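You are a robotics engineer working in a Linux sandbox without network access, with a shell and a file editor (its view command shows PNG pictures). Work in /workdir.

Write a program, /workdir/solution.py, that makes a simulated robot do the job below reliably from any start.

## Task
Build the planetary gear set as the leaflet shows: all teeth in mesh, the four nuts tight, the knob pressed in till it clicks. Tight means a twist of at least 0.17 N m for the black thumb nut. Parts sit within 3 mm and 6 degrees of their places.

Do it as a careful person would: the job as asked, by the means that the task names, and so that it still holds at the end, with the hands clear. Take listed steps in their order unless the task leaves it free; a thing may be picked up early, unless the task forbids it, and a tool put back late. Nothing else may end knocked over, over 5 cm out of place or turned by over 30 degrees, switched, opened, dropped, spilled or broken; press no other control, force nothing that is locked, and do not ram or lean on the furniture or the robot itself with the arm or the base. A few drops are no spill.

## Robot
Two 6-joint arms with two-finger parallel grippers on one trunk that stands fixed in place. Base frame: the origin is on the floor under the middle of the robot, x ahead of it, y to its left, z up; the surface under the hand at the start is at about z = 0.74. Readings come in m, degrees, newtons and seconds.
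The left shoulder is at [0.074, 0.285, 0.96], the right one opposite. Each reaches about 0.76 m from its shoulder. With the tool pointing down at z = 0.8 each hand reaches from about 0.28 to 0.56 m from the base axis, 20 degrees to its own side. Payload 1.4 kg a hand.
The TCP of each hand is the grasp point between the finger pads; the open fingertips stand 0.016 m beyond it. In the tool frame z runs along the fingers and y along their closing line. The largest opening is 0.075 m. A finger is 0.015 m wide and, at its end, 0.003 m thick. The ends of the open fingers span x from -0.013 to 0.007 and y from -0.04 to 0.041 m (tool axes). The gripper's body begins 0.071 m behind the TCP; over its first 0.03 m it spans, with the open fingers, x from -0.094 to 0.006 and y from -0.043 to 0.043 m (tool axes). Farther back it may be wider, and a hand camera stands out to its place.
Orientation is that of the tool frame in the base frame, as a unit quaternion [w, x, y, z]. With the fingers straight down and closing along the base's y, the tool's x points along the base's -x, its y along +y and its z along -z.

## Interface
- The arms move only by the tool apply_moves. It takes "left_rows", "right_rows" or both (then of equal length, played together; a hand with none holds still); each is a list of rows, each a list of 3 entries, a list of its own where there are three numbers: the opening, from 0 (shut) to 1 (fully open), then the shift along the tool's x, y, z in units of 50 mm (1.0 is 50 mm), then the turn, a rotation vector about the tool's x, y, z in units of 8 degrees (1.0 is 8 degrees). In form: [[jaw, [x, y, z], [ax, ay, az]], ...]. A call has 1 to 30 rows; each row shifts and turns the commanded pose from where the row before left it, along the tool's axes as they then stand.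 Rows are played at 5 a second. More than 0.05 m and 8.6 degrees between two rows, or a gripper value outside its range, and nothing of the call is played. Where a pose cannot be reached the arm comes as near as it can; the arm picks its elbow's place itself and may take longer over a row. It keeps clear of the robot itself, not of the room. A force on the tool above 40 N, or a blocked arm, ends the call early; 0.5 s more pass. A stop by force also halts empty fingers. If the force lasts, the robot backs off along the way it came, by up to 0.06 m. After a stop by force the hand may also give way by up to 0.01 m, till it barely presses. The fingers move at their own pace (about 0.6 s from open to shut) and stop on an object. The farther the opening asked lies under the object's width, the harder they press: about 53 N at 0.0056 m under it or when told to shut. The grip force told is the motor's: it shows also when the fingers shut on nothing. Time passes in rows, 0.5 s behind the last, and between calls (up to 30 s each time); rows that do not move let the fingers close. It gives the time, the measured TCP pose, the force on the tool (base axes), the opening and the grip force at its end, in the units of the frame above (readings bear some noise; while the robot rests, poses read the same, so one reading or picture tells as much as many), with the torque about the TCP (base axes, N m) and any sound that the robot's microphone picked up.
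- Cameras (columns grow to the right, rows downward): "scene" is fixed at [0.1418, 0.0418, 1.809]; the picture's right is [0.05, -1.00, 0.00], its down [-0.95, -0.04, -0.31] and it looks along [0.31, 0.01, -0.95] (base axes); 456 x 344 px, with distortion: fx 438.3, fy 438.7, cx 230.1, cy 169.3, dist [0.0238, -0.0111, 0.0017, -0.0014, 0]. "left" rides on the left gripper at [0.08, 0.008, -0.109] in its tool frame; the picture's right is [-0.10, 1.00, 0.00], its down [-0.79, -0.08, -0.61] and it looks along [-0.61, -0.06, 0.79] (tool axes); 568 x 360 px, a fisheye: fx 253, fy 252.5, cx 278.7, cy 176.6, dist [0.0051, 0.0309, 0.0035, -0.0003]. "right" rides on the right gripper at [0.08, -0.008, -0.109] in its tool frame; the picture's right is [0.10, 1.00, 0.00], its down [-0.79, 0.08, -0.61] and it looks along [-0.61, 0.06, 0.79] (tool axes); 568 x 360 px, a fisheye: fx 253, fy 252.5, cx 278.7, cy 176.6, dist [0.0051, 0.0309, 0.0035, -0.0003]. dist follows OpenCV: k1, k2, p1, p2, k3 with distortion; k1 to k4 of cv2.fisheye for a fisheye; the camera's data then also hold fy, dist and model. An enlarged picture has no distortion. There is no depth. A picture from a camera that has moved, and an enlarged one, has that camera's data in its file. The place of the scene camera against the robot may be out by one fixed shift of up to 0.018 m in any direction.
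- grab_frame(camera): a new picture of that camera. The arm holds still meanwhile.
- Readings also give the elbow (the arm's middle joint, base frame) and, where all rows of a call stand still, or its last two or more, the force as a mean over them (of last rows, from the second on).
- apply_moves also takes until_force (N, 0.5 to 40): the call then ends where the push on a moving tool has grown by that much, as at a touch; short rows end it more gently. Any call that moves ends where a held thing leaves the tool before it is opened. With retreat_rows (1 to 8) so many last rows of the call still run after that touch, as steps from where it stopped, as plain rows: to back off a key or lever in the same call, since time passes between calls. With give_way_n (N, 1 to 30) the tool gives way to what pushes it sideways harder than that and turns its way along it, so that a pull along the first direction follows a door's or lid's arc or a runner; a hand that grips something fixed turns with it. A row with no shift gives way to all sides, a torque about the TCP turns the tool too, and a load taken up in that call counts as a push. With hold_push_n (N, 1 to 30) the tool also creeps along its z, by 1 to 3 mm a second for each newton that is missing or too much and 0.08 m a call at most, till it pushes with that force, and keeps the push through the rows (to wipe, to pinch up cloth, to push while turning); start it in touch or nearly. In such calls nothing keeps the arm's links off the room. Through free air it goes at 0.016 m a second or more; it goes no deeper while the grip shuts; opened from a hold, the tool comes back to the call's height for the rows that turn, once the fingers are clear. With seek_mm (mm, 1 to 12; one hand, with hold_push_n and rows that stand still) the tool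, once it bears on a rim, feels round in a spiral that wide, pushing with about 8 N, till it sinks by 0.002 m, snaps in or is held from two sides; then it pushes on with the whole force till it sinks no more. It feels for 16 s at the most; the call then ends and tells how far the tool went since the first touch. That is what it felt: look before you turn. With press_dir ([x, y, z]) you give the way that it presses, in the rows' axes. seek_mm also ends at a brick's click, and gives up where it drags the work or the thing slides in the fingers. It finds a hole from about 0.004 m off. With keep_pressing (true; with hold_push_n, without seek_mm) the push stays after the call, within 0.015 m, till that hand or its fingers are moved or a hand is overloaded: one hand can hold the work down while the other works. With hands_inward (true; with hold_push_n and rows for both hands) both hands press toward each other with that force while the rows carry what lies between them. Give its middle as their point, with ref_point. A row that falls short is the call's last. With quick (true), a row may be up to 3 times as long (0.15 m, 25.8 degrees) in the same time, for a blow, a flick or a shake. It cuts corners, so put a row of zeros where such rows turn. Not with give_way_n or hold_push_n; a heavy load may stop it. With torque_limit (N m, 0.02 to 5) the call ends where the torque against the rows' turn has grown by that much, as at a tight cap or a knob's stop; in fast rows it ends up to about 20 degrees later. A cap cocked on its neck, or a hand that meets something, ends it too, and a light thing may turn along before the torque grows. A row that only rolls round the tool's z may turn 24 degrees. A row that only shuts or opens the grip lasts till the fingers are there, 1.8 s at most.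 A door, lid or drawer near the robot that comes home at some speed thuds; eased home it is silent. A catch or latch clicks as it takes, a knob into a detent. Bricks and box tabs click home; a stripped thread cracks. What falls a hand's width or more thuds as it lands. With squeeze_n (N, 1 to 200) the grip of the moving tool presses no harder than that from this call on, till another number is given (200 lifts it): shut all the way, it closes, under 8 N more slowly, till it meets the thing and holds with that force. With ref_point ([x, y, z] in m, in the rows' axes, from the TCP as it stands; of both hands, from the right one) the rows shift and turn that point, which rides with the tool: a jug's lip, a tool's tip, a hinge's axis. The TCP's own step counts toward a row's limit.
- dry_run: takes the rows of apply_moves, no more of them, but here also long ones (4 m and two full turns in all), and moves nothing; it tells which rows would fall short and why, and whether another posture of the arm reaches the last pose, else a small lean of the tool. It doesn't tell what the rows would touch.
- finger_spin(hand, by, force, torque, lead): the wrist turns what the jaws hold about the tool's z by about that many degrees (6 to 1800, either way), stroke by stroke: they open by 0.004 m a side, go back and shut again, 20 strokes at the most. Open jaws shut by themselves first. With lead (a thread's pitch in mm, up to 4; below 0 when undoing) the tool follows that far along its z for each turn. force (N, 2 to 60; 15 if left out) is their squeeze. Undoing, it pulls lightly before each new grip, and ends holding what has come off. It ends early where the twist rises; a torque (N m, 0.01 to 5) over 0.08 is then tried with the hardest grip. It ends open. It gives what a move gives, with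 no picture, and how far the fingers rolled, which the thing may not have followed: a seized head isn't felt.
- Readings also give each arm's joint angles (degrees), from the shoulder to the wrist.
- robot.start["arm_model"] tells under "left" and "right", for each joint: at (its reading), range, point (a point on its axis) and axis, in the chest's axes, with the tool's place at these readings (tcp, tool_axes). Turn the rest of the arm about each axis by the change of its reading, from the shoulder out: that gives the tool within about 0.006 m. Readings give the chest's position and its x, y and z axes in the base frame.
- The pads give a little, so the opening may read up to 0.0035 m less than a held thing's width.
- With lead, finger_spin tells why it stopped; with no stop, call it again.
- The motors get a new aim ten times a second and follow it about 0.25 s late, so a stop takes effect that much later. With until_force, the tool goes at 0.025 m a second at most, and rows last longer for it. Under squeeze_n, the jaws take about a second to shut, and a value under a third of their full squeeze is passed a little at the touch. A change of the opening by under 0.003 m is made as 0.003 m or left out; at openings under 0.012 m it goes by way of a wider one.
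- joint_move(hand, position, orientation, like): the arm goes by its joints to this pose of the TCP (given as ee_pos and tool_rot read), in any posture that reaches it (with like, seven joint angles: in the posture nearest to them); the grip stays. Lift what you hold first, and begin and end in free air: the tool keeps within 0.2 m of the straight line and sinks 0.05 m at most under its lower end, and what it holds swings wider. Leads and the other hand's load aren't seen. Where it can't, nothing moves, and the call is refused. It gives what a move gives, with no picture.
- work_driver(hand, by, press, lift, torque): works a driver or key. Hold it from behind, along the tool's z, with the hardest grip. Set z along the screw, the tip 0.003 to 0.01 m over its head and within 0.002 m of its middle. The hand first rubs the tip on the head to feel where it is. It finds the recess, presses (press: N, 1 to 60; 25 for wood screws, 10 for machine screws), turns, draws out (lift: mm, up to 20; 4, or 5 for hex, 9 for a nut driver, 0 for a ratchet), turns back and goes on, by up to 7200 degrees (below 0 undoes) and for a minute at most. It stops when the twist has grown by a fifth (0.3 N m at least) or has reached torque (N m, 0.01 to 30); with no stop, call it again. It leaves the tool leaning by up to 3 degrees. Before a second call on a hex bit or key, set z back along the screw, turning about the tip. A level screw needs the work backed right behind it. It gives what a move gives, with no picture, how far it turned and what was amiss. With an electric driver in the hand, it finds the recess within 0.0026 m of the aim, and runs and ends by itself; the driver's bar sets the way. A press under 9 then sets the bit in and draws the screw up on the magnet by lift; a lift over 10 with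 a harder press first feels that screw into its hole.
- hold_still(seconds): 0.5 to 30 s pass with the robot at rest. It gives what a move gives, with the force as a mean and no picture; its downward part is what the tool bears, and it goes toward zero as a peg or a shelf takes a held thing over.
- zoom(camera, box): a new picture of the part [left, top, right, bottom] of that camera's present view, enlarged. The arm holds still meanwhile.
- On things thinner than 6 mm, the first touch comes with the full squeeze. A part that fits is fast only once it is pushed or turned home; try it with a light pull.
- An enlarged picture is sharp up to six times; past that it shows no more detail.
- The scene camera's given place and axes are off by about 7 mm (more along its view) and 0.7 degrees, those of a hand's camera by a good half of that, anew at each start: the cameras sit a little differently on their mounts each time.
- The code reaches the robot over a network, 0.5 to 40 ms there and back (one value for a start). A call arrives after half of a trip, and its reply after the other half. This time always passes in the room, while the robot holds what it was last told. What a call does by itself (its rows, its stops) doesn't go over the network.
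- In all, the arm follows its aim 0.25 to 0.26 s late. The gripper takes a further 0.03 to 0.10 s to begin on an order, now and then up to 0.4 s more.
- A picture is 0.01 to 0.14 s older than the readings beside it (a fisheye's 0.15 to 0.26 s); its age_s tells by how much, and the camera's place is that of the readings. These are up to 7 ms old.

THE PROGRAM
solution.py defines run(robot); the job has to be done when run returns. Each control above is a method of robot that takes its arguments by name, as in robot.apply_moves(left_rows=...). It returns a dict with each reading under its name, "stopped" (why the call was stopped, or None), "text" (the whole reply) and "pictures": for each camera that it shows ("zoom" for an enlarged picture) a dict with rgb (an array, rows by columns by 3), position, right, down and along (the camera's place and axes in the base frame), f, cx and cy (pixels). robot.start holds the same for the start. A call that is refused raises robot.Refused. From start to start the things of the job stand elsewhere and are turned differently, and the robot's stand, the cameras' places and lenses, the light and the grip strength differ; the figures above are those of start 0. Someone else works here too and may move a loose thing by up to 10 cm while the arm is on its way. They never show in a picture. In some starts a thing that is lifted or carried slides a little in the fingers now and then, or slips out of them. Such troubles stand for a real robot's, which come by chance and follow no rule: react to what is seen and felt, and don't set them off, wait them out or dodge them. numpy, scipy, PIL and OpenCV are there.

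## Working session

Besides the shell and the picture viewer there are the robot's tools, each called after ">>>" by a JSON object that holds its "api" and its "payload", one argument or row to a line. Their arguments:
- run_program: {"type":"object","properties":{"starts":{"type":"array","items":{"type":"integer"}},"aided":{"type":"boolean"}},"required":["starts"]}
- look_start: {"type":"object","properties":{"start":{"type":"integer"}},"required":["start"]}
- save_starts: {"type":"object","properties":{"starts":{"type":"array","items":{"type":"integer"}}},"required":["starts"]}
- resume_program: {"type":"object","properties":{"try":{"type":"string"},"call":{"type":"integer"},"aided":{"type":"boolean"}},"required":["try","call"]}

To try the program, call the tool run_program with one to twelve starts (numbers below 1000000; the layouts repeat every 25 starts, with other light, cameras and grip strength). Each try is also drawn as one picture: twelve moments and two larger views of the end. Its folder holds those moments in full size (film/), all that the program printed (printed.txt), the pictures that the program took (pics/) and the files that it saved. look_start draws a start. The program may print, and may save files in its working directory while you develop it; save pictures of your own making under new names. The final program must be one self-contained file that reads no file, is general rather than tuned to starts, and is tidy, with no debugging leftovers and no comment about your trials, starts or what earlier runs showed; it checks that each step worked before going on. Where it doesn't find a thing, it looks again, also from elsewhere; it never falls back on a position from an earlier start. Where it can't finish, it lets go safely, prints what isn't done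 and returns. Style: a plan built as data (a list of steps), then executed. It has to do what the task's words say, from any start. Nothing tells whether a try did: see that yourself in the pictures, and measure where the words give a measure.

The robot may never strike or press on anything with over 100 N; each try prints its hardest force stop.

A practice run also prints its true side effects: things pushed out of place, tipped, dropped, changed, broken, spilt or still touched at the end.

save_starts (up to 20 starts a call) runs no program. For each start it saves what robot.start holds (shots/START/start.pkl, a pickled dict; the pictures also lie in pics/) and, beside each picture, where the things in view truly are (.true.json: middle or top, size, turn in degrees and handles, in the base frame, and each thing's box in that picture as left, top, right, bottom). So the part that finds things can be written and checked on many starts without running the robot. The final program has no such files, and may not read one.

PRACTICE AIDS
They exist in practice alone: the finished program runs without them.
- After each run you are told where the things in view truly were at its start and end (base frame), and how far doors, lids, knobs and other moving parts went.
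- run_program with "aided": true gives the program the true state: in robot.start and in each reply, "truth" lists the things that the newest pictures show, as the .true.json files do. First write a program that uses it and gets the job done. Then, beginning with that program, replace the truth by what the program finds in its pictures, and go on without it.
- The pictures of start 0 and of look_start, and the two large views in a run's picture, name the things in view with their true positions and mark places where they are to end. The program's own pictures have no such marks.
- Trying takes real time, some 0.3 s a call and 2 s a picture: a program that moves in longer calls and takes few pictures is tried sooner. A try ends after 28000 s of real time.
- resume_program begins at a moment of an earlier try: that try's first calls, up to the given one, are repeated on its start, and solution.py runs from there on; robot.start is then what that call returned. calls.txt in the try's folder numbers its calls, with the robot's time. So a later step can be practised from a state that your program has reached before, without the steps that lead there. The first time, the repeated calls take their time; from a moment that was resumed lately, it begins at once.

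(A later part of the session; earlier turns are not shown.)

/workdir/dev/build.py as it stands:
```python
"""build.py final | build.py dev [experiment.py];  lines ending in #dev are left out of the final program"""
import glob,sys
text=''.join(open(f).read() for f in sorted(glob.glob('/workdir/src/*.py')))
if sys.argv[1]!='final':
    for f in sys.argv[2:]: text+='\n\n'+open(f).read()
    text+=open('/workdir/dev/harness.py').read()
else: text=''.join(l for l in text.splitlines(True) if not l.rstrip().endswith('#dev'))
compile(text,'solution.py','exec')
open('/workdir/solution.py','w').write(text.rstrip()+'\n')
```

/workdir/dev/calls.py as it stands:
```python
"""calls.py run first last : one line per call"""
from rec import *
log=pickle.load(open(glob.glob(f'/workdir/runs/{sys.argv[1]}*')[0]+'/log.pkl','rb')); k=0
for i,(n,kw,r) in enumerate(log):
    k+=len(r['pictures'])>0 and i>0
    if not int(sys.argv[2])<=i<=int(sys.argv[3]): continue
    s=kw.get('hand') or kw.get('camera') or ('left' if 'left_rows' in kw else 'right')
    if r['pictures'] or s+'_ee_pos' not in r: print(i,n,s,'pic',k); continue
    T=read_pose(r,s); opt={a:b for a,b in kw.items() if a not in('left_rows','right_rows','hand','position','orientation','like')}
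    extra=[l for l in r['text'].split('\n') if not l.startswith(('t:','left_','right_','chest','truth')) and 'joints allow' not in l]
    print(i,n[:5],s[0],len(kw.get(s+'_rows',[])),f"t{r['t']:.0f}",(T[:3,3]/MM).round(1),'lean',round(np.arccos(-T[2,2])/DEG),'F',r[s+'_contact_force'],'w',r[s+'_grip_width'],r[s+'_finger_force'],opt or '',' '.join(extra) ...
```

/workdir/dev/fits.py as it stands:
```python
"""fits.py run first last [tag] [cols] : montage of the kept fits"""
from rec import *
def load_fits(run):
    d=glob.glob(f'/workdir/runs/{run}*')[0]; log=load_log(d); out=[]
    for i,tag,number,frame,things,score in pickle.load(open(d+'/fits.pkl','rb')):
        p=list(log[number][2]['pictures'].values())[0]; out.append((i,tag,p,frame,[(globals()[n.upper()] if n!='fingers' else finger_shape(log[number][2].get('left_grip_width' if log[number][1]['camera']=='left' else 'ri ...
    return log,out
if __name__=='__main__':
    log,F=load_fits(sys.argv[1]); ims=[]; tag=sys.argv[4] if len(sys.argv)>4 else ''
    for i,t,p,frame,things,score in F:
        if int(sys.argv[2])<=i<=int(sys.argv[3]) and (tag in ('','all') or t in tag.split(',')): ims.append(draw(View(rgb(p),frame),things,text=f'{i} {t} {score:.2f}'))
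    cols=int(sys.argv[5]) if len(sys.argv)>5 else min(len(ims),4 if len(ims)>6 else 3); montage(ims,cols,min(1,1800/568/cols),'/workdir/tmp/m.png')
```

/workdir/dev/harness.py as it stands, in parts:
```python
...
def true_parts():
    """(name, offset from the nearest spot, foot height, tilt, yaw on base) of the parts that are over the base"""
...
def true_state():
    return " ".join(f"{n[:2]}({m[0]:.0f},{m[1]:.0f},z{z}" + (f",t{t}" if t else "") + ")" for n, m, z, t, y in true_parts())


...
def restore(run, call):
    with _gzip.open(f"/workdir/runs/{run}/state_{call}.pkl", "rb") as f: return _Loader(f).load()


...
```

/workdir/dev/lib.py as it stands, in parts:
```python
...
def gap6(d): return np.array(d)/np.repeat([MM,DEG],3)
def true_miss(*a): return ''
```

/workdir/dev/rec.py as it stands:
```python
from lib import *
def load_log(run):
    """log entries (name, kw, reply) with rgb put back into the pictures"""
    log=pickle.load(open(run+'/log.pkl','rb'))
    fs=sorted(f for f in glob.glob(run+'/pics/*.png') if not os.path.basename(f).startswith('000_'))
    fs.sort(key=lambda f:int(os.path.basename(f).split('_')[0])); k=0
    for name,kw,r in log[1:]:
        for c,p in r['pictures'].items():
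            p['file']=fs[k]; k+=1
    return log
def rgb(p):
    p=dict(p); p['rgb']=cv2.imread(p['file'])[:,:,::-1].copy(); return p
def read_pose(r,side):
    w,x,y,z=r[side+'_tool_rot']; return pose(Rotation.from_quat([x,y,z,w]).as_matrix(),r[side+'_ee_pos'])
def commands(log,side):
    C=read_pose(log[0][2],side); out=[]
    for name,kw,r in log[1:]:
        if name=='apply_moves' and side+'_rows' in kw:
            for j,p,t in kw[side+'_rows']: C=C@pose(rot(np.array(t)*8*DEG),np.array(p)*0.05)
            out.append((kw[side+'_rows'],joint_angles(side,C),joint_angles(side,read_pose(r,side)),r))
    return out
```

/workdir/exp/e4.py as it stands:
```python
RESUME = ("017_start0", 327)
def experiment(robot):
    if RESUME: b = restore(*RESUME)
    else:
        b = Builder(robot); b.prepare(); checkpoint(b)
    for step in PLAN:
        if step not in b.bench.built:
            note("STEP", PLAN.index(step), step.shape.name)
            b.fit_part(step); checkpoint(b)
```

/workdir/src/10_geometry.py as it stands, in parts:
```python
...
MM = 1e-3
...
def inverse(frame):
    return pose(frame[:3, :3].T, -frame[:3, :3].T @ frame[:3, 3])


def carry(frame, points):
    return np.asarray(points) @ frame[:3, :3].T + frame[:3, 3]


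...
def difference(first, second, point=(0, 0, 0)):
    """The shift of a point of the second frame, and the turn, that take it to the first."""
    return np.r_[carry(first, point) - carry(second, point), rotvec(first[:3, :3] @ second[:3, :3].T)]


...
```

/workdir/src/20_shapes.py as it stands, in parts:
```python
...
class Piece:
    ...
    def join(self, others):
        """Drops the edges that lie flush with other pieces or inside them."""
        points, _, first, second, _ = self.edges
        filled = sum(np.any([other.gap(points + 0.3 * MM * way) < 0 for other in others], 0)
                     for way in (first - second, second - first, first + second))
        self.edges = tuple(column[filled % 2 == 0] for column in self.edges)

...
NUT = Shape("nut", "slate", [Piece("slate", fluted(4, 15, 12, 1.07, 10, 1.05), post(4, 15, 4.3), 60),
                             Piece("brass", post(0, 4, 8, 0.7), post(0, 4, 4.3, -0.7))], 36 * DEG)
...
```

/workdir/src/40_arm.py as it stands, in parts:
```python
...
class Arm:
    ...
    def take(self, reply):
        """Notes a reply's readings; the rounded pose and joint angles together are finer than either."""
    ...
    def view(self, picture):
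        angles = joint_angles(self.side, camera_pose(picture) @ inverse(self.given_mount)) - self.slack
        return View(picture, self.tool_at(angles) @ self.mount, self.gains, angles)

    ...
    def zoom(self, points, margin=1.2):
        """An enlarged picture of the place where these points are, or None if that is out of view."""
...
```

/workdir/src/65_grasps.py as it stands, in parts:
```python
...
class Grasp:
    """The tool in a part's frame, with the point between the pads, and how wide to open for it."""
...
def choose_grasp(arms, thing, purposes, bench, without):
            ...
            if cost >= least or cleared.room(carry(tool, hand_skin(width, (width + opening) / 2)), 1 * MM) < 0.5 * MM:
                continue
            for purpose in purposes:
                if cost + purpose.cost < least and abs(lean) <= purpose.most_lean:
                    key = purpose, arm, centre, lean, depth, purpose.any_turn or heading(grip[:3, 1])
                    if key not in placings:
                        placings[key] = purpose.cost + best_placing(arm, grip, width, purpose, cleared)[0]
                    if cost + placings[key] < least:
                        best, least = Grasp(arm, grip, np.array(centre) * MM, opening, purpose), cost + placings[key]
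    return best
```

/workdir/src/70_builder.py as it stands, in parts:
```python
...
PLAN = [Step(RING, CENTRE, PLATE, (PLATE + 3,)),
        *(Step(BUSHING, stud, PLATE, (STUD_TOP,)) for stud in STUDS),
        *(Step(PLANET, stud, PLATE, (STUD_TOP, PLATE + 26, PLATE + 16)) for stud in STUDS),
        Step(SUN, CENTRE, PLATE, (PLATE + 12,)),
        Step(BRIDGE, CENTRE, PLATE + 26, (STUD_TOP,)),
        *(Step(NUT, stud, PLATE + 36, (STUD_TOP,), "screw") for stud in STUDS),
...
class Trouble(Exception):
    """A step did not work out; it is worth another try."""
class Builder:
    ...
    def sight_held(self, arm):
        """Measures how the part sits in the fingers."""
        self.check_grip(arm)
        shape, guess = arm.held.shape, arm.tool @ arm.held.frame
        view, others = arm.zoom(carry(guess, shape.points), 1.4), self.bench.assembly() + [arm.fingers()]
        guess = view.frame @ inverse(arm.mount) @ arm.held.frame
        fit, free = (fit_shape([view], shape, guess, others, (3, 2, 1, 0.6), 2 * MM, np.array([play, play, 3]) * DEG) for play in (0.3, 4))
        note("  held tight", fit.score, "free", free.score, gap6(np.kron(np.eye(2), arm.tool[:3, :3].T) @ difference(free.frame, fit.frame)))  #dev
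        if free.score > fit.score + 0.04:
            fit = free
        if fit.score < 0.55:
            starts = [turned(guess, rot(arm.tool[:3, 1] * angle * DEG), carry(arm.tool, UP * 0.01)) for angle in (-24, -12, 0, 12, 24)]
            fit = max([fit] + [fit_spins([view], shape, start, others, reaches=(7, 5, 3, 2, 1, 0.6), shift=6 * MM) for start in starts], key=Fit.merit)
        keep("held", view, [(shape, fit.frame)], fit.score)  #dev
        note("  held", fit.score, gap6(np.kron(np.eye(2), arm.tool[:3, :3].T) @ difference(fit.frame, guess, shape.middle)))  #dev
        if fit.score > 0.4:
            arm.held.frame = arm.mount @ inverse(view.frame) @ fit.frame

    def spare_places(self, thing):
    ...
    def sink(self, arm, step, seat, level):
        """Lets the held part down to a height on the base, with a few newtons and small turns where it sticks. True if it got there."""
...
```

>>> {"api": "resume_program", "payload": {
  "try": "runs/017_start0",
  "call": 327,
  "aided": true
}}

```text
start 0: the program ran to its end; ended at 637 s after 70 calls; force stops 0; side effects: none; picture: runs/023_start0/film.png
truly, at the start (base frame, m): gear base middle [0.513, -0.01, 0.769], turned -9.0 degrees; ring gear middle [0.421, 0.398, 0.754], turned -142.0 degrees; sun gear middle [0.508, 0.169, 0.758], turned 133.0 degrees; cross bridge middle [0.527, 0.249, 0.751], turned 91.0 degrees; brass bushing middle [0.497, -0.128, 0.759], turned 106.0 degrees; planet gear middle [0.555, -0.162, 0.758], turned -90.0 degrees; brass bushing middle [0.598, -0.144, 0.753], turned 33.0 degrees; planet gear middle [0.582, -0.223, 0.758], turned -21.0 degrees; brass bushing middle [0.524, -0.392, 0.759], turned -174.0 degrees; planet gear middle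 [0.586, -0.298, 0.758], turned -154.0 degrees; brass bushing middle [0.479, -0.219, 0.759], turned 120.0 degrees; planet gear middle [0.569, -0.369, 0.758], turned 11.0 degrees; black thumb nut middle [0.459, -0.157, 0.753], turned 65.0 degrees; black thumb nut middle [0.444, -0.276, 0.753], turned 93.0 degrees; black thumb nut middle [0.497, -0.271, 0.753], turned -51.0 degrees; black thumb nut middle [0.481, -0.429, 0.75], turned 123.0 degrees
truly, at the end (base frame, m): gear base middle [0.32, -0.004, 0.769], turned -57.0 degrees; ring gear middle [0.321, -0.005, 0.762], turned 156.0 degrees; sun gear middle [0.321, -0.004, 0.766], turned 55.0 degrees; cross bridge middle [0.286, 0.002, 0.783], turned 32.0 degrees; brass bushing middle [0.285, 0.003, 0.767], turned 79.0 degrees; planet gear middle [0.328, 0.031, 0.766], turned -63.0 degrees; brass bushing middle [0.356, -0.011, 0.767], turned 82.0 degrees; planet gear middle [0.314, -0.039, 0.766], turned 57.0 degrees; brass bushing middle [0.314, -0.039, 0.767], turned -74.0 degrees; planet gear middle [0.356, -0.011, 0.766], turned -4.0 degrees; brass bushing middle [0.328, 0.031, 0.767], turned -163.0 degrees; planet gear middle [0.285, 0.003, 0.766], turned 148.0 degrees; black thumb nut middle [0.453, -0.165, 0.753], turned 67.0 degrees; black thumb nut middle [0.441, -0.285, 0.753], turned 95.0 degrees; black thumb nut middle [0.494, -0.279, 0.753], turned -49.0 degrees; black thumb nut middle [0.483, -0.438, 0.75], turned 117.0 degrees
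Traceback (most recent call last):
  File "solution.py", line 1857, in run
    _main(rec)
    ~~~~~^^^^^
  File "solution.py", line 1757, in experiment
    b.fit_part(step); checkpoint(b)
    ~~~~~~~~~~^^^^^^
  File "solution.py", line 1741, in fit_part
    raise Trouble(f"the {step.shape.name} is not home")
<run_path>.Trouble: the bridge is not home

calls 71 wall 272 cpu 26
```

```bash
cd /workdir && cut -c1-170 runs/023_start0/notes.txt
```

```text
0 STEP 8 planet
2   seen planet 0.86 tilt 0.72 [575.6 -302.8 756.7] moved [6.1 1.4 -0.3]
2  grasp right fit lean 0.00 in part 0.00 open 38.00
4   seen planet 0.88 tilt 0.27 [576.1 -303.0 757.0] moved [0.5 -0.2 0.2]
5    settle [1.2 2.1 -0.0 0.3 -0.0 0.2]
6    settle [2.4 0.1 1.6 -0.2 -0.3 0.2]
7    settle [0.5 -0.2 0.5 -0.1 -0.2 -0.4]
8   grip [-0.7 -0.2 0.6 0.2 0.0 -0.1] width 20.70
12   held tight 0.89 free 0.90 [-0.0 -0.0 0.0 0.2 -0.0 0.1]
12   held 0.89 [0.6 -0.1 0.1 0.3 0.0 -0.1]
13   base 0.73 [-0.3 0.1 -0.1 -0.2 0.1 0.2]
13  miss [-2.9 -3.1 -7.7 -0.1 0.6 0.1] TRUE [-2.8 -4.5] foot 70 tilt 1
13    settle [-2.9 -3.1 -7.7 -0.1 0.6 0.1]
14    settle [0.9 1.5 2.4 0.1 -0.6 -0.2]
15    settle [-0.3 -0.4 -0.8 0.2 0.1 0.1]
16   base 0.76 [-0.0 0.2 -0.2 -0.2 0.1 0.1]
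16  miss [-0.4 -0.1 -0.9 0.2 0.1 0.3] TRUE [-0.8 -1.5] foot 63 tilt 1
17   sink 54.50 turn 0 at 52.80 [1.0 1.0 -0.1 -0.1 -0.2] [-0.3, -0.5, -0.3]
18   sink 35.50 turn 0 at 33.51 [0.4 0.4 -0.5 -0.1 -0.2] [0.6, -0.3, 1.0]
19   sink 25.50 turn 0 at 22.69 [0.2 0.2 -0.6 0.1 -0.1] [0.4, -1.3, -0.6]
20   sink 15.50 turn 0 at 15.04 [-0.0 0.0 -0.7 0.1 -0.2] [-0.4, -0.1, 3.6]
25   base 0.67 [-0.3 0.1 0.7 -0.1 0.1 0.0]
26  placed 0.81 [0.0 -0.4 0.7 0.1 0.0 0.4]
26   gear 0.61 [0.7 -0.2 1.3 0.2 -0.2 9.1]
26   gear 0.67 [0.2 -1.1 -0.1 -0.0 -0.0 24.7]
26   gear 0.56 [0.0 -0.6 -0.1 0.0 0.0 -1.6]
26   gear 0.68 [0.0 -1.1 -0.1 0.0 0.1 29.9]
26 CHECKPOINT 9 built ri(-1,0,z14) bu(-0,0,z14) pl(-1,0,z14) bu(-1,-0,z14) pl(-1,-0,z14) bu(-1,-0,z14) pl(-1,-0,z14) bu(-1,0,z14) pl(-1,0,z14)
26 STEP 9 sun
29   seen sun 0.76 tilt 0.89 [499.1 173.5 757.2] moved [3.5 5.5 0.2]
29  grasp left fit lean 0.00 in part 0.00 open 38.00
31   seen sun 0.79 tilt 0.73 [499.7 173.5 757.3] moved [0.5 0.0 0.0]
32    settle [1.0 -3.2 0.3 -0.2 -0.1 0.3]
33    settle [1.9 -0.2 1.5 0.1 -0.2 -0.0]
34    settle [0.6 0.0 1.0 0.1 -0.4 0.2]
35   grip [0.4 0.1 1.3 0.1 -0.3 0.2] width 20.40
38   held tight 0.73 free 0.73 [0.1 0.0 0.2 -0.2 0.5 -0.0]
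38   held 0.73 [-0.2 -0.0 -0.2 -0.1 0.3 0.3]
39   base 0.65 [1.2 0.4 0.6 0.2 -0.1 -0.2]
39  miss [2.4 -0.2 -2.4 0.1 -0.7 0.3] TRUE [2.0 1.0] foot 31 tilt 0
39    settle [2.4 -0.2 -2.4 0.1 -0.7 0.3]
40    settle [1.1 -1.8 2.4 -0.7 -0.2 -0.1]
41    settle [-0.5 0.5 0.2 0.4 -0.1 0.4]
42   base 0.65 [-0.8 -0.5 0.3 0.2 -0.1 0.0]
42  miss [-1.3 0.0 -0.1 0.4 -0.1 0.4] TRUE [-2.0 1.0] foot 29 tilt 0
43   sink 21.50 turn 0 at 19.28 [0.1 0.3 -0.2 0.3 -0.1] [-0.6, 0.8, 0.5]
44   sink 15.50 turn 0 at 14.85 [0.0 0.4 -0.1 0.4 -0.1] [0.1, 0.3, 2.9]
49   base 0.70 [0.1 -0.3 1.0 0.2 -0.1 -0.1]
50  placed 0.64 [0.4 0.1 1.5 0.0 0.2 -0.0]
50 CHECKPOINT 10 built ri(-1,1,z14) su(-1,0,z14) bu(-0,0,z14) pl(-1,0,z14) bu(-1,-0,z14) pl(-1,-0,z14) bu(-1,-0,z14) pl(-1,-0,z14) bu(-1,0,z14) pl(-0,0,z14)
50 STEP 10 bridge
52   seen bridge 0.71 tilt 0.76 [518.5 254.7 749.8] moved [6.5 -1.0 -0.2]
52  grasp left fit lean 0.00 in part 0.00 open 38.00
54   seen bridge 0.72 tilt 1.09 [517.9 254.3 750.1] moved [-0.5 -0.4 0.3]
55    settle [-0.7 -0.2 -1.0 -0.1 0.1 0.2]
56   grip [-0.9 0.1 -0.5 -0.1 0.3 0.2] width 20.70
59   held tight 0.02 free 0.05 [-1.0 0.2 -0.7 2.4 -1.4 -1.6]
59   held 0.11 [3.6 -3.9 -10.3 6.8 -6.5 -27.9]
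60   base 0.71 [0.3 0.7 -0.1 0.3 0.1 -0.1]
60  miss [1.6 3.4 -4.3 0.5 0.3 0.0] TRUE [1.8 4.5] foot 65 tilt 1
60    settle [1.6 3.4 -4.3 0.5 0.3 0.0]
61    settle [0.1 0.4 0.4 0.1 0.2 0.1]
62   base 0.75 [-0.2 -0.0 0.3 0.1 -0.1 -0.3]
62  miss [-0.4 0.6 0.7 -0.1 -0.0 -0.2] TRUE [-0.2 1.5] foot 61 tilt 1
63   sink 54.50 turn 0 at 50.43 [0.2 -0.4 0.1 0.1 0.2] [0.6, -0.6, -0.4]
64   sink 41.50 turn 0 at 38.73 [0.7 -0.6 0.1 0.0 0.2] [-0.4, -0.4, 1.8]
69   base 0.72 [-0.4 -1.2 0.2 0.2 0.1 0.2]
70  placed 0.06 [-0.2 0.3 5.3 1.6 -0.2 -2.7]
```

View /workdir/runs/023_start0/film.png

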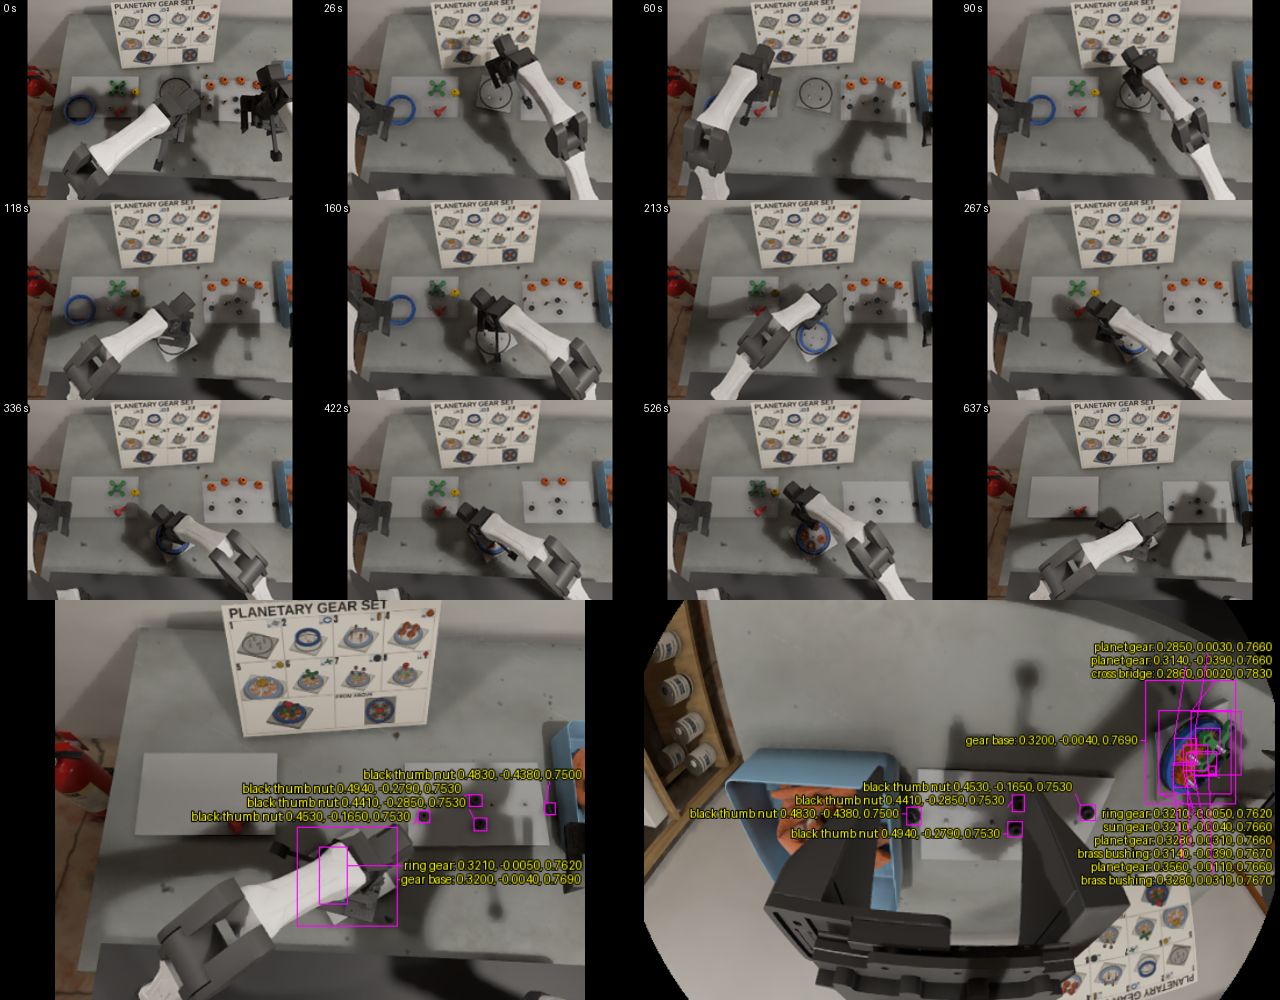

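```bash
cd /workdir/dev && OMP_NUM_THREADS=1 python fits.py 023_start0 50 70 all 4; python calls.py 023_start0 52 60
```

```text
52 zoom left pic 15
53 apply l 10 t599 [498.2 276.3 783.4] lean 3 F [-0.4, 0.5, 0.7] w 0.0384 0.0  
54 zoom left pic 16
55 apply l 11 t602 [499.1 275.2 763.8] lean 3 F [0.0, 0.0, 0.3] w 0.0384 0.0  
56 apply l 1 t603 [499.4 274.9 763.3] lean 3 F [0.4, 1.6, 2.7] w 0.0207 53.3 {'squeeze_n': 200} 
57 apply l 4 t604 [498.6 274.4 787.6] lean 3 F [0.5, 0.3, -1.0] w 0.0207 53.0  
58 apply l 17 t608 [282.4  29.8 825.8] lean 3 F [0.0, 0.2, -0.5] w 0.0207 52.9  
59 zoom left pic 17
60 zoom left pic 18
```

View /workdir/tmp/m.png

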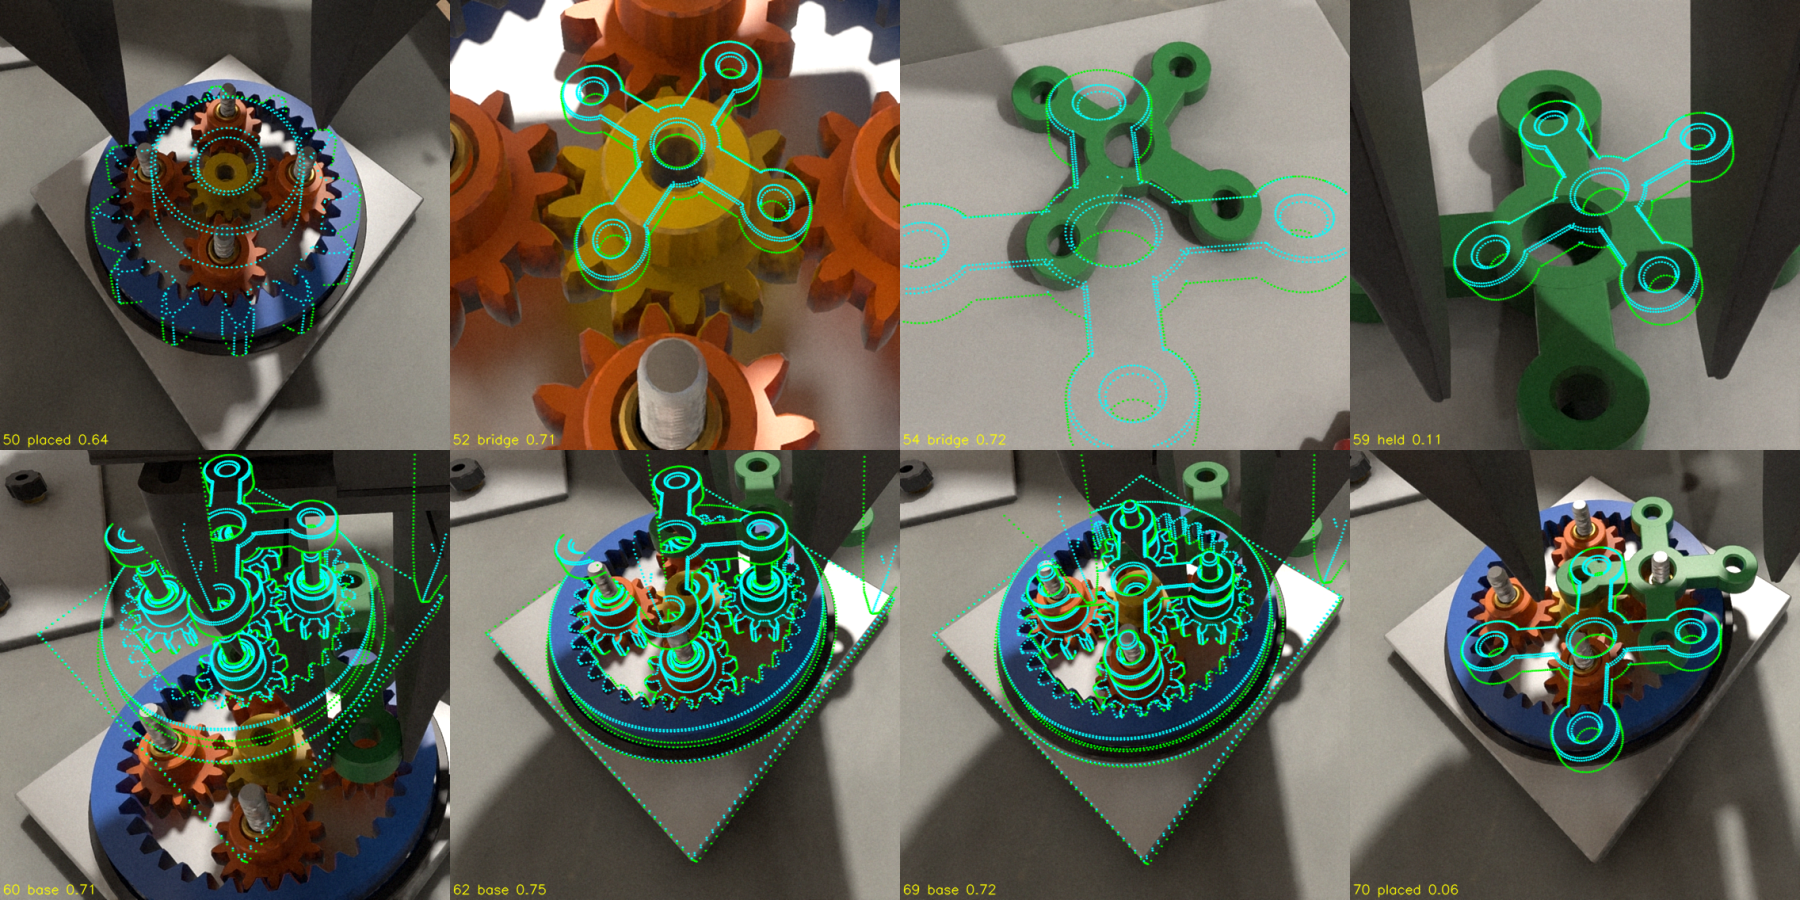

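```bash
cd /workdir && cat dev/rec.py; ls runs/023_start0/pics | head -8; ls runs/023_start0/pics | wc -l; ls runs/017_start0/pics | head -12
```

```text
from lib import *
def load_log(run):
    """log entries (name, kw, reply) with rgb put back into the pictures"""
    log=pickle.load(open(run+'/log.pkl','rb'))
    fs=sorted(f for f in glob.glob(run+'/pics/*.png') if not os.path.basename(f).startswith('000_'))
    fs.sort(key=lambda f:int(os.path.basename(f).split('_')[0])); k=0
    for name,kw,r in log[1:]:
        for c,p in r['pictures'].items():
            p['file']=fs[k]; k+=1
    return log
def rgb(p):
    p=dict(p); p['rgb']=cv2.imread(p['file'])[:,:,::-1].copy(); return p
def read_pose(r,side):
    w,x,y,z=r[side+'_tool_rot']; return pose(Rotation.from_quat([x,y,z,w]).as_matrix(),r[side+'_ee_pos'])
def commands(log,side):
    C=read_pose(log[0][2],side); out=[]
    for name,kw,r in log[1:]:
        if name=='apply_moves' and side+'_rows' in kw:
            for j,p,t in kw[side+'_rows']: C=C@pose(rot(np.array(t)*8*DEG),np.array(p)*0.05)
            out.append((kw[side+'_rows'],joint_angles(side,C),joint_angles(side,read_pose(r,side)),r))
    return out
367_zoom.json
367_zoom.png
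369_zoom.json
369_zoom.png
371_zoom.json
371_zoom.png
380_zoom.json
380_zoom.png
44
000_left.json
000_left.png
000_right.json
000_right.png
000_scene.json
000_scene.png
001_left.json
001_left.png
002_right.json
002_right.png
007_left.json
007_left.png
```

```bash
cd /workdir && python - <<'EOF'
p='dev/rec.py'; s=open(p).read()
s=s.replace("fs.sort(key=lambda f:int(os.path.basename(f).split('_')[0])); k=0","fs.sort(key=lambda f:int(os.path.basename(f).split('_')[0])); k=max(0,len(fs)-sum(len(r['pictures']) for _,_,r in log[1:]))")
open(p,'w').write(s)
p='src/65_grasps.py'; s=open(p).read()
s=s.replace("Grasp(arm, grip, np.array(centre) * MM, opening, purpose)","Grasp(arm, grip, centred[:3, 3], opening, purpose)")
open(p,'w').write(s)
p='src/70_builder.py'; s=open(p).read()
s=s.replace('''        if fit.score > 0.4:
            arm.held.frame = arm.mount @ inverse(view.frame) @ fit.frame
''','''        if fit.score < 0.4:
            raise Trouble(f"the {shape.name} is not seen in the fingers")
        arm.held.frame = arm.mount @ inverse(view.frame) @ fit.frame
''')
open(p,'w').write(s)
EOF
sed -i 's/^RESUME = .*/RESUME = ("023_start0", 50)/' exp/e4.py && python dev/build.py dev exp/e4.py; wc -l runs/023_start0/calls.txt; sed -n '326,330p;375,379p' runs/023_start0/calls.txt; ls runs/023_start0
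```

```text
397 runs/023_start0/calls.txt
326 481.2 s zoom
327 481.4 s zoom
328 485.5 s apply_moves
329 485.6 s zoom
330 490.1 s apply_moves
375 590.1 s apply_moves
376 590.1 s zoom
377 590.4 s zoom
378 595.0 s apply_moves
379 595.1 s zoom
calls.txt
film
film.png
fits.pkl
log.pkl
notes.txt
pics
printed.txt
solution.py
state_26.pkl
state_50.pkl
```

>>> {"api": "resume_program", "payload": {
  "try": "runs/023_start0",
  "call": 377,
  "aided": true
}}

```text
start 0: the program ran to its end; ended at 682 s after 41 calls; force stops 0; side effects: gears nut1 is still touched; picture: runs/024_start0/film.png
truly, at the start (base frame, m): gear base middle [0.513, -0.01, 0.769], turned -9.0 degrees; ring gear middle [0.421, 0.398, 0.754], turned -142.0 degrees; sun gear middle [0.508, 0.169, 0.758], turned 133.0 degrees; cross bridge middle [0.527, 0.249, 0.751], turned 91.0 degrees; brass bushing middle [0.497, -0.128, 0.759], turned 106.0 degrees; planet gear middle [0.555, -0.162, 0.758], turned -90.0 degrees; brass bushing middle [0.598, -0.144, 0.753], turned 33.0 degrees; planet gear middle [0.582, -0.223, 0.758], turned -21.0 degrees; brass bushing middle [0.524, -0.392, 0.759], turned -174.0 degrees; planet gear middle [0.586, -0.298, 0.758], turned -154.0 degrees; brass bushing middle [0.479, -0.219, 0.759], turned 120.0 degrees; planet gear middle [0.569, -0.369, 0.758], turned 11.0 degrees; black thumb nut middle [0.459, -0.157, 0.753], turned 65.0 degrees; black thumb nut middle [0.444, -0.276, 0.753], turned 93.0 degrees; black thumb nut middle [0.497, -0.271, 0.753], turned -51.0 degrees; black thumb nut middle [0.481, -0.429, 0.75], turned 123.0 degrees
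truly, at the end (base frame, m): gear base middle [0.32, -0.004, 0.769], turned -57.0 degrees; ring gear middle [0.321, -0.005, 0.762], turned 156.0 degrees; sun gear middle [0.321, -0.004, 0.766], turned 55.0 degrees; cross bridge middle [0.321, -0.004, 0.785], turned 123.0 degrees; brass bushing middle [0.285, 0.003, 0.767], turned 79.0 degrees; planet gear middle [0.328, 0.031, 0.766], turned -63.0 degrees; brass bushing middle [0.356, -0.011, 0.767], turned 82.0 degrees; planet gear middle [0.314, -0.039, 0.766], turned 57.0 degrees; brass bushing middle [0.314, -0.039, 0.767], turned -74.0 degrees; planet gear middle [0.356, -0.011, 0.766], turned -4.0 degrees; planet gear middle [0.285, 0.003, 0.766], turned 148.0 degrees; black thumb nut middle [0.453, -0.165, 0.753], turned 67.0 degrees; black thumb nut middle [0.328, 0.031, 0.809], turned 152.0 degrees; black thumb nut middle [0.494, -0.279, 0.753], turned -49.0 degrees; black thumb nut middle [0.483, -0.438, 0.75], turned 117.0 degrees; drive knob middle [0.425, 0.221, 0.758], turned 0.0 degrees
Traceback (most recent call last):
  File "solution.py", line 1858, in run
    _main(rec)
    ~~~~~^^^^^
  File "solution.py", line 1758, in experiment
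    b.fit_part(step); checkpoint(b)
    ~~~~~~~~~~^^^^^^
  File "solution.py", line 1734, in fit_part
    raise KeyboardInterrupt  #dev
    ^^^^^^^^^^^^^^^^^^^^^^^
KeyboardInterrupt

calls 42 wall 123 cpu 7
```

```bash
cd /workdir && cut -c1-170 runs/024_start0/notes.txt; cd dev; OMP_NUM_THREADS=1 python fits.py 024_start0 0 70 all 4
```

```text
0 STEP 10 bridge
2   seen bridge 0.70 tilt 0.79 [518.5 254.9 749.9] moved [6.5 -0.9 -0.1]
2  grasp left fit lean 0.00 in part 0.00 open 38.00
4   seen bridge 0.72 tilt 1.09 [517.9 254.4 750.0] moved [-0.6 -0.5 0.1]
5    settle [3.0 0.5 1.8 -0.1 -0.4 0.1]
6    settle [0.0 1.0 -0.9 0.1 0.0 -0.1]
7   grip [0.1 0.7 0.7 0.3 0.1 -0.2] width 20.70
10   held tight 0.65 free 0.64 [0.4 0.1 -0.4 -0.1 0.3 -0.1]
10   held 0.65 [-0.5 0.5 -0.6 -0.3 0.7 -0.9]
11   base 0.69 [0.5 1.3 -0.4 0.1 0.2 -0.0]
11  miss [1.5 2.5 -4.5 -0.2 -0.9 -1.1] TRUE [1.0 3.0] foot 66 tilt 1
11    settle [1.5 2.5 -4.5 -0.2 -0.9 -1.1]
12    settle [1.2 -0.3 0.9 -0.3 -0.3 -0.1]
13    settle [-0.6 0.1 0.5 -0.1 0.1 0.2]
14   base 0.75 [-0.0 0.1 -0.2 0.0 0.3 0.1]
14  miss [-0.5 0.2 0.7 -0.1 0.2 0.4] TRUE [-1.0 0.0] foot 62 tilt 0
15   sink 54.50 turn 0 at 50.89 [0.7 -0.2 0.1 -0.1 -0.3] [0.9, -0.5, 0.1]
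16   sink 41.50 turn 0 at 40.27 [0.4 -0.2 -0.1 -0.0 -0.3] [0.5, 0.7, 2.4]
21   base 0.77 [0.0 -0.0 0.2 -0.0 0.1 -0.2]
22  placed 0.57 [-0.2 0.1 1.4 0.2 0.3 0.3]
22 CHECKPOINT 11 built ri(-1,1,z14) su(-1,0,z14) br(-1,0,z40) bu(-0,0,z14) pl(-1,0,z14) bu(-1,-0,z14) pl(-1,-0,z14) bu(-1,-0,z14) pl(-1,-0,z14) bu(-1,0,z14) pl(-0,0,z14)
22 STEP 11 nut
25   seen nut 0.94 tilt 0.96 [430.8 -285.8 752.9] moved [0.2 -0.4 0.4]
25  grasp right fit lean 0.00 in part 0.00 open 39.50
27   seen nut 0.93 tilt 0.54 [430.8 -285.3 752.6] moved [0.0 0.4 -0.3]
28    settle [1.9 -1.5 0.7 -0.3 -0.1 0.3]
29    settle [1.7 1.2 0.8 0.2 -0.1 0.1]
30    settle [0.2 0.2 0.1 0.1 -0.0 0.1]
31   grip [1.0 0.2 1.9 0.1 0.1 0.1] width 22.10
34   held tight 0.95 free 0.94 [0.2 -0.1 -0.2 0.4 0.5 0.1]
34   held 0.95 [-0.8 -0.1 -1.6 0.1 0.2 -1.7]
35   base 0.63 [0.6 -1.7 1.0 0.3 0.4 0.0]
35  miss [-1.8 -3.2 -4.3 0.5 0.6 0.0] TRUE [-2.5 -3.8] foot 67 tilt 1
35    settle [-1.8 -3.2 -4.3 0.5 0.6 0.0]
36    settle [-1.4 -0.7 -0.3 0.1 -0.0 -0.0]
37    settle [-1.9 -1.1 -1.9 -0.4 -0.0 0.0]
38    settle [-0.7 -0.2 -0.2 0.1 -0.0 -0.1]
39   base 0.64 [-1.0 0.3 1.2 0.4 0.4 0.4]
39  miss [-1.9 0.1 0.1 0.2 -0.0 -0.0] TRUE [-2.5 0.2] foot 63 tilt 0
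39    settle [-1.9 0.1 0.1 0.2 -0.0 -0.0]
40    settle [0.3 0.6 1.1 0.3 -0.4 0.0]
41   base 0.65 [-0.1 0.2 1.0 0.4 0.4 0.0]
41  miss [0.2 0.8 1.0 0.3 -0.3 -0.0] TRUE [-0.5 0.2] foot 62 tilt 1
41 CHECKPOINT 11 built ri(-1,1,z14) su(-1,0,z14) br(-1,0,z40) bu(-0,0,z14) pl(-1,0,z14) bu(-1,-0,z14) pl(-1,-0,z14) bu(-1,-0,z14) pl(-1,-0,z14) bu(-1,0,z14) pl(-0,0,z14) 
```

View /workdir/tmp/m.png

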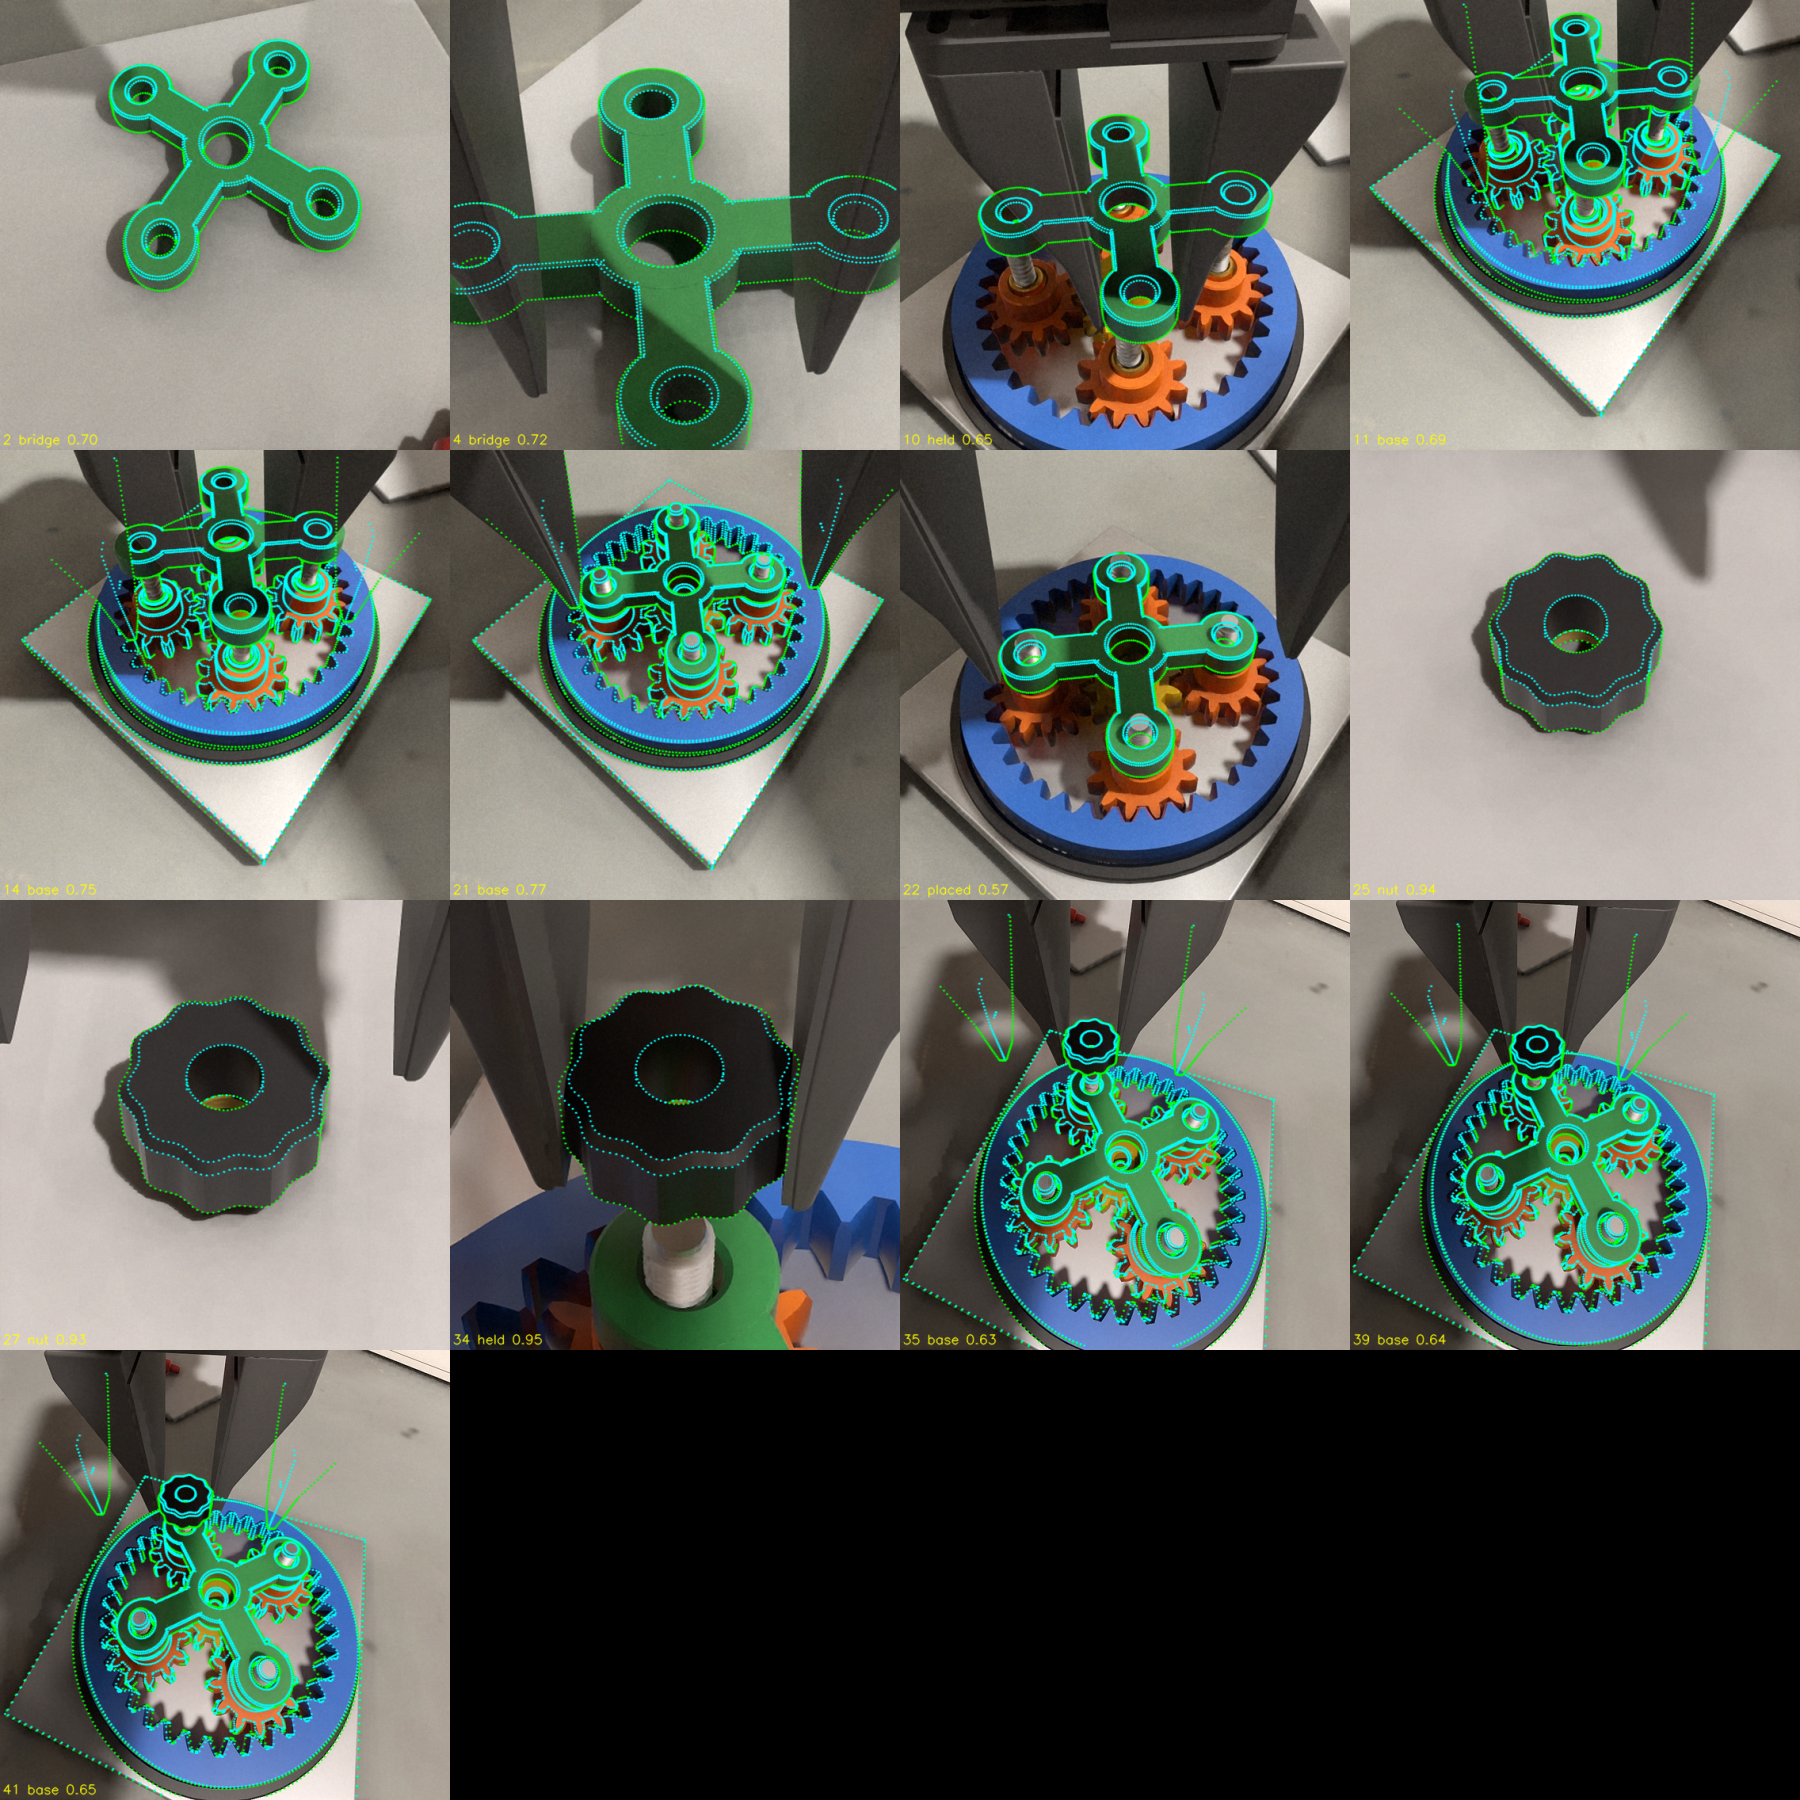

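```bash
cd /workdir && cat > exp/e6.py <<'EOF'
def extra(r): return " | ".join(l for l in r['text'].split('\n') if not l.startswith(('t:','left_','right_','chest','truth')) and 'joints allow' not in l)[:400]
def experiment(robot):
    b = restore("024_start0", 41)
    arm, seat, opening = b.last
    step = PLAN[11]
    def h(): return (arm.tool @ arm.held.frame - seat)[2, 3] / MM + step.seat
    print("sink", b.sink(arm, step, seat, 54.5), h(), true_state()[-30:], true_miss(arm, step))
    for k in range(4):
        r = arm.take(robot.finger_spin(hand=arm.side, by=720, force=15, torque=0.25, lead=1.25))
        print("spin", r["t"], round(h(), 1), gap6(difference(arm.tool @ arm.held.frame, seat)), r["stopped"], extra(r), r[arm.side + "_torque"], r[arm.side + "_contact_force"], arm.width)
        v = arm.zoom(carry(seat, NUT.points), 2.5)
        print(true_miss(arm, step), [t for t in true_parts() if t[0] == "nut"])
        if "twist" in r["text"]: break
EOF
python dev/build.py dev exp/e6.py; tail -1 runs/024_start0/calls.txt
```

```text
418 682.5 s zoom
```

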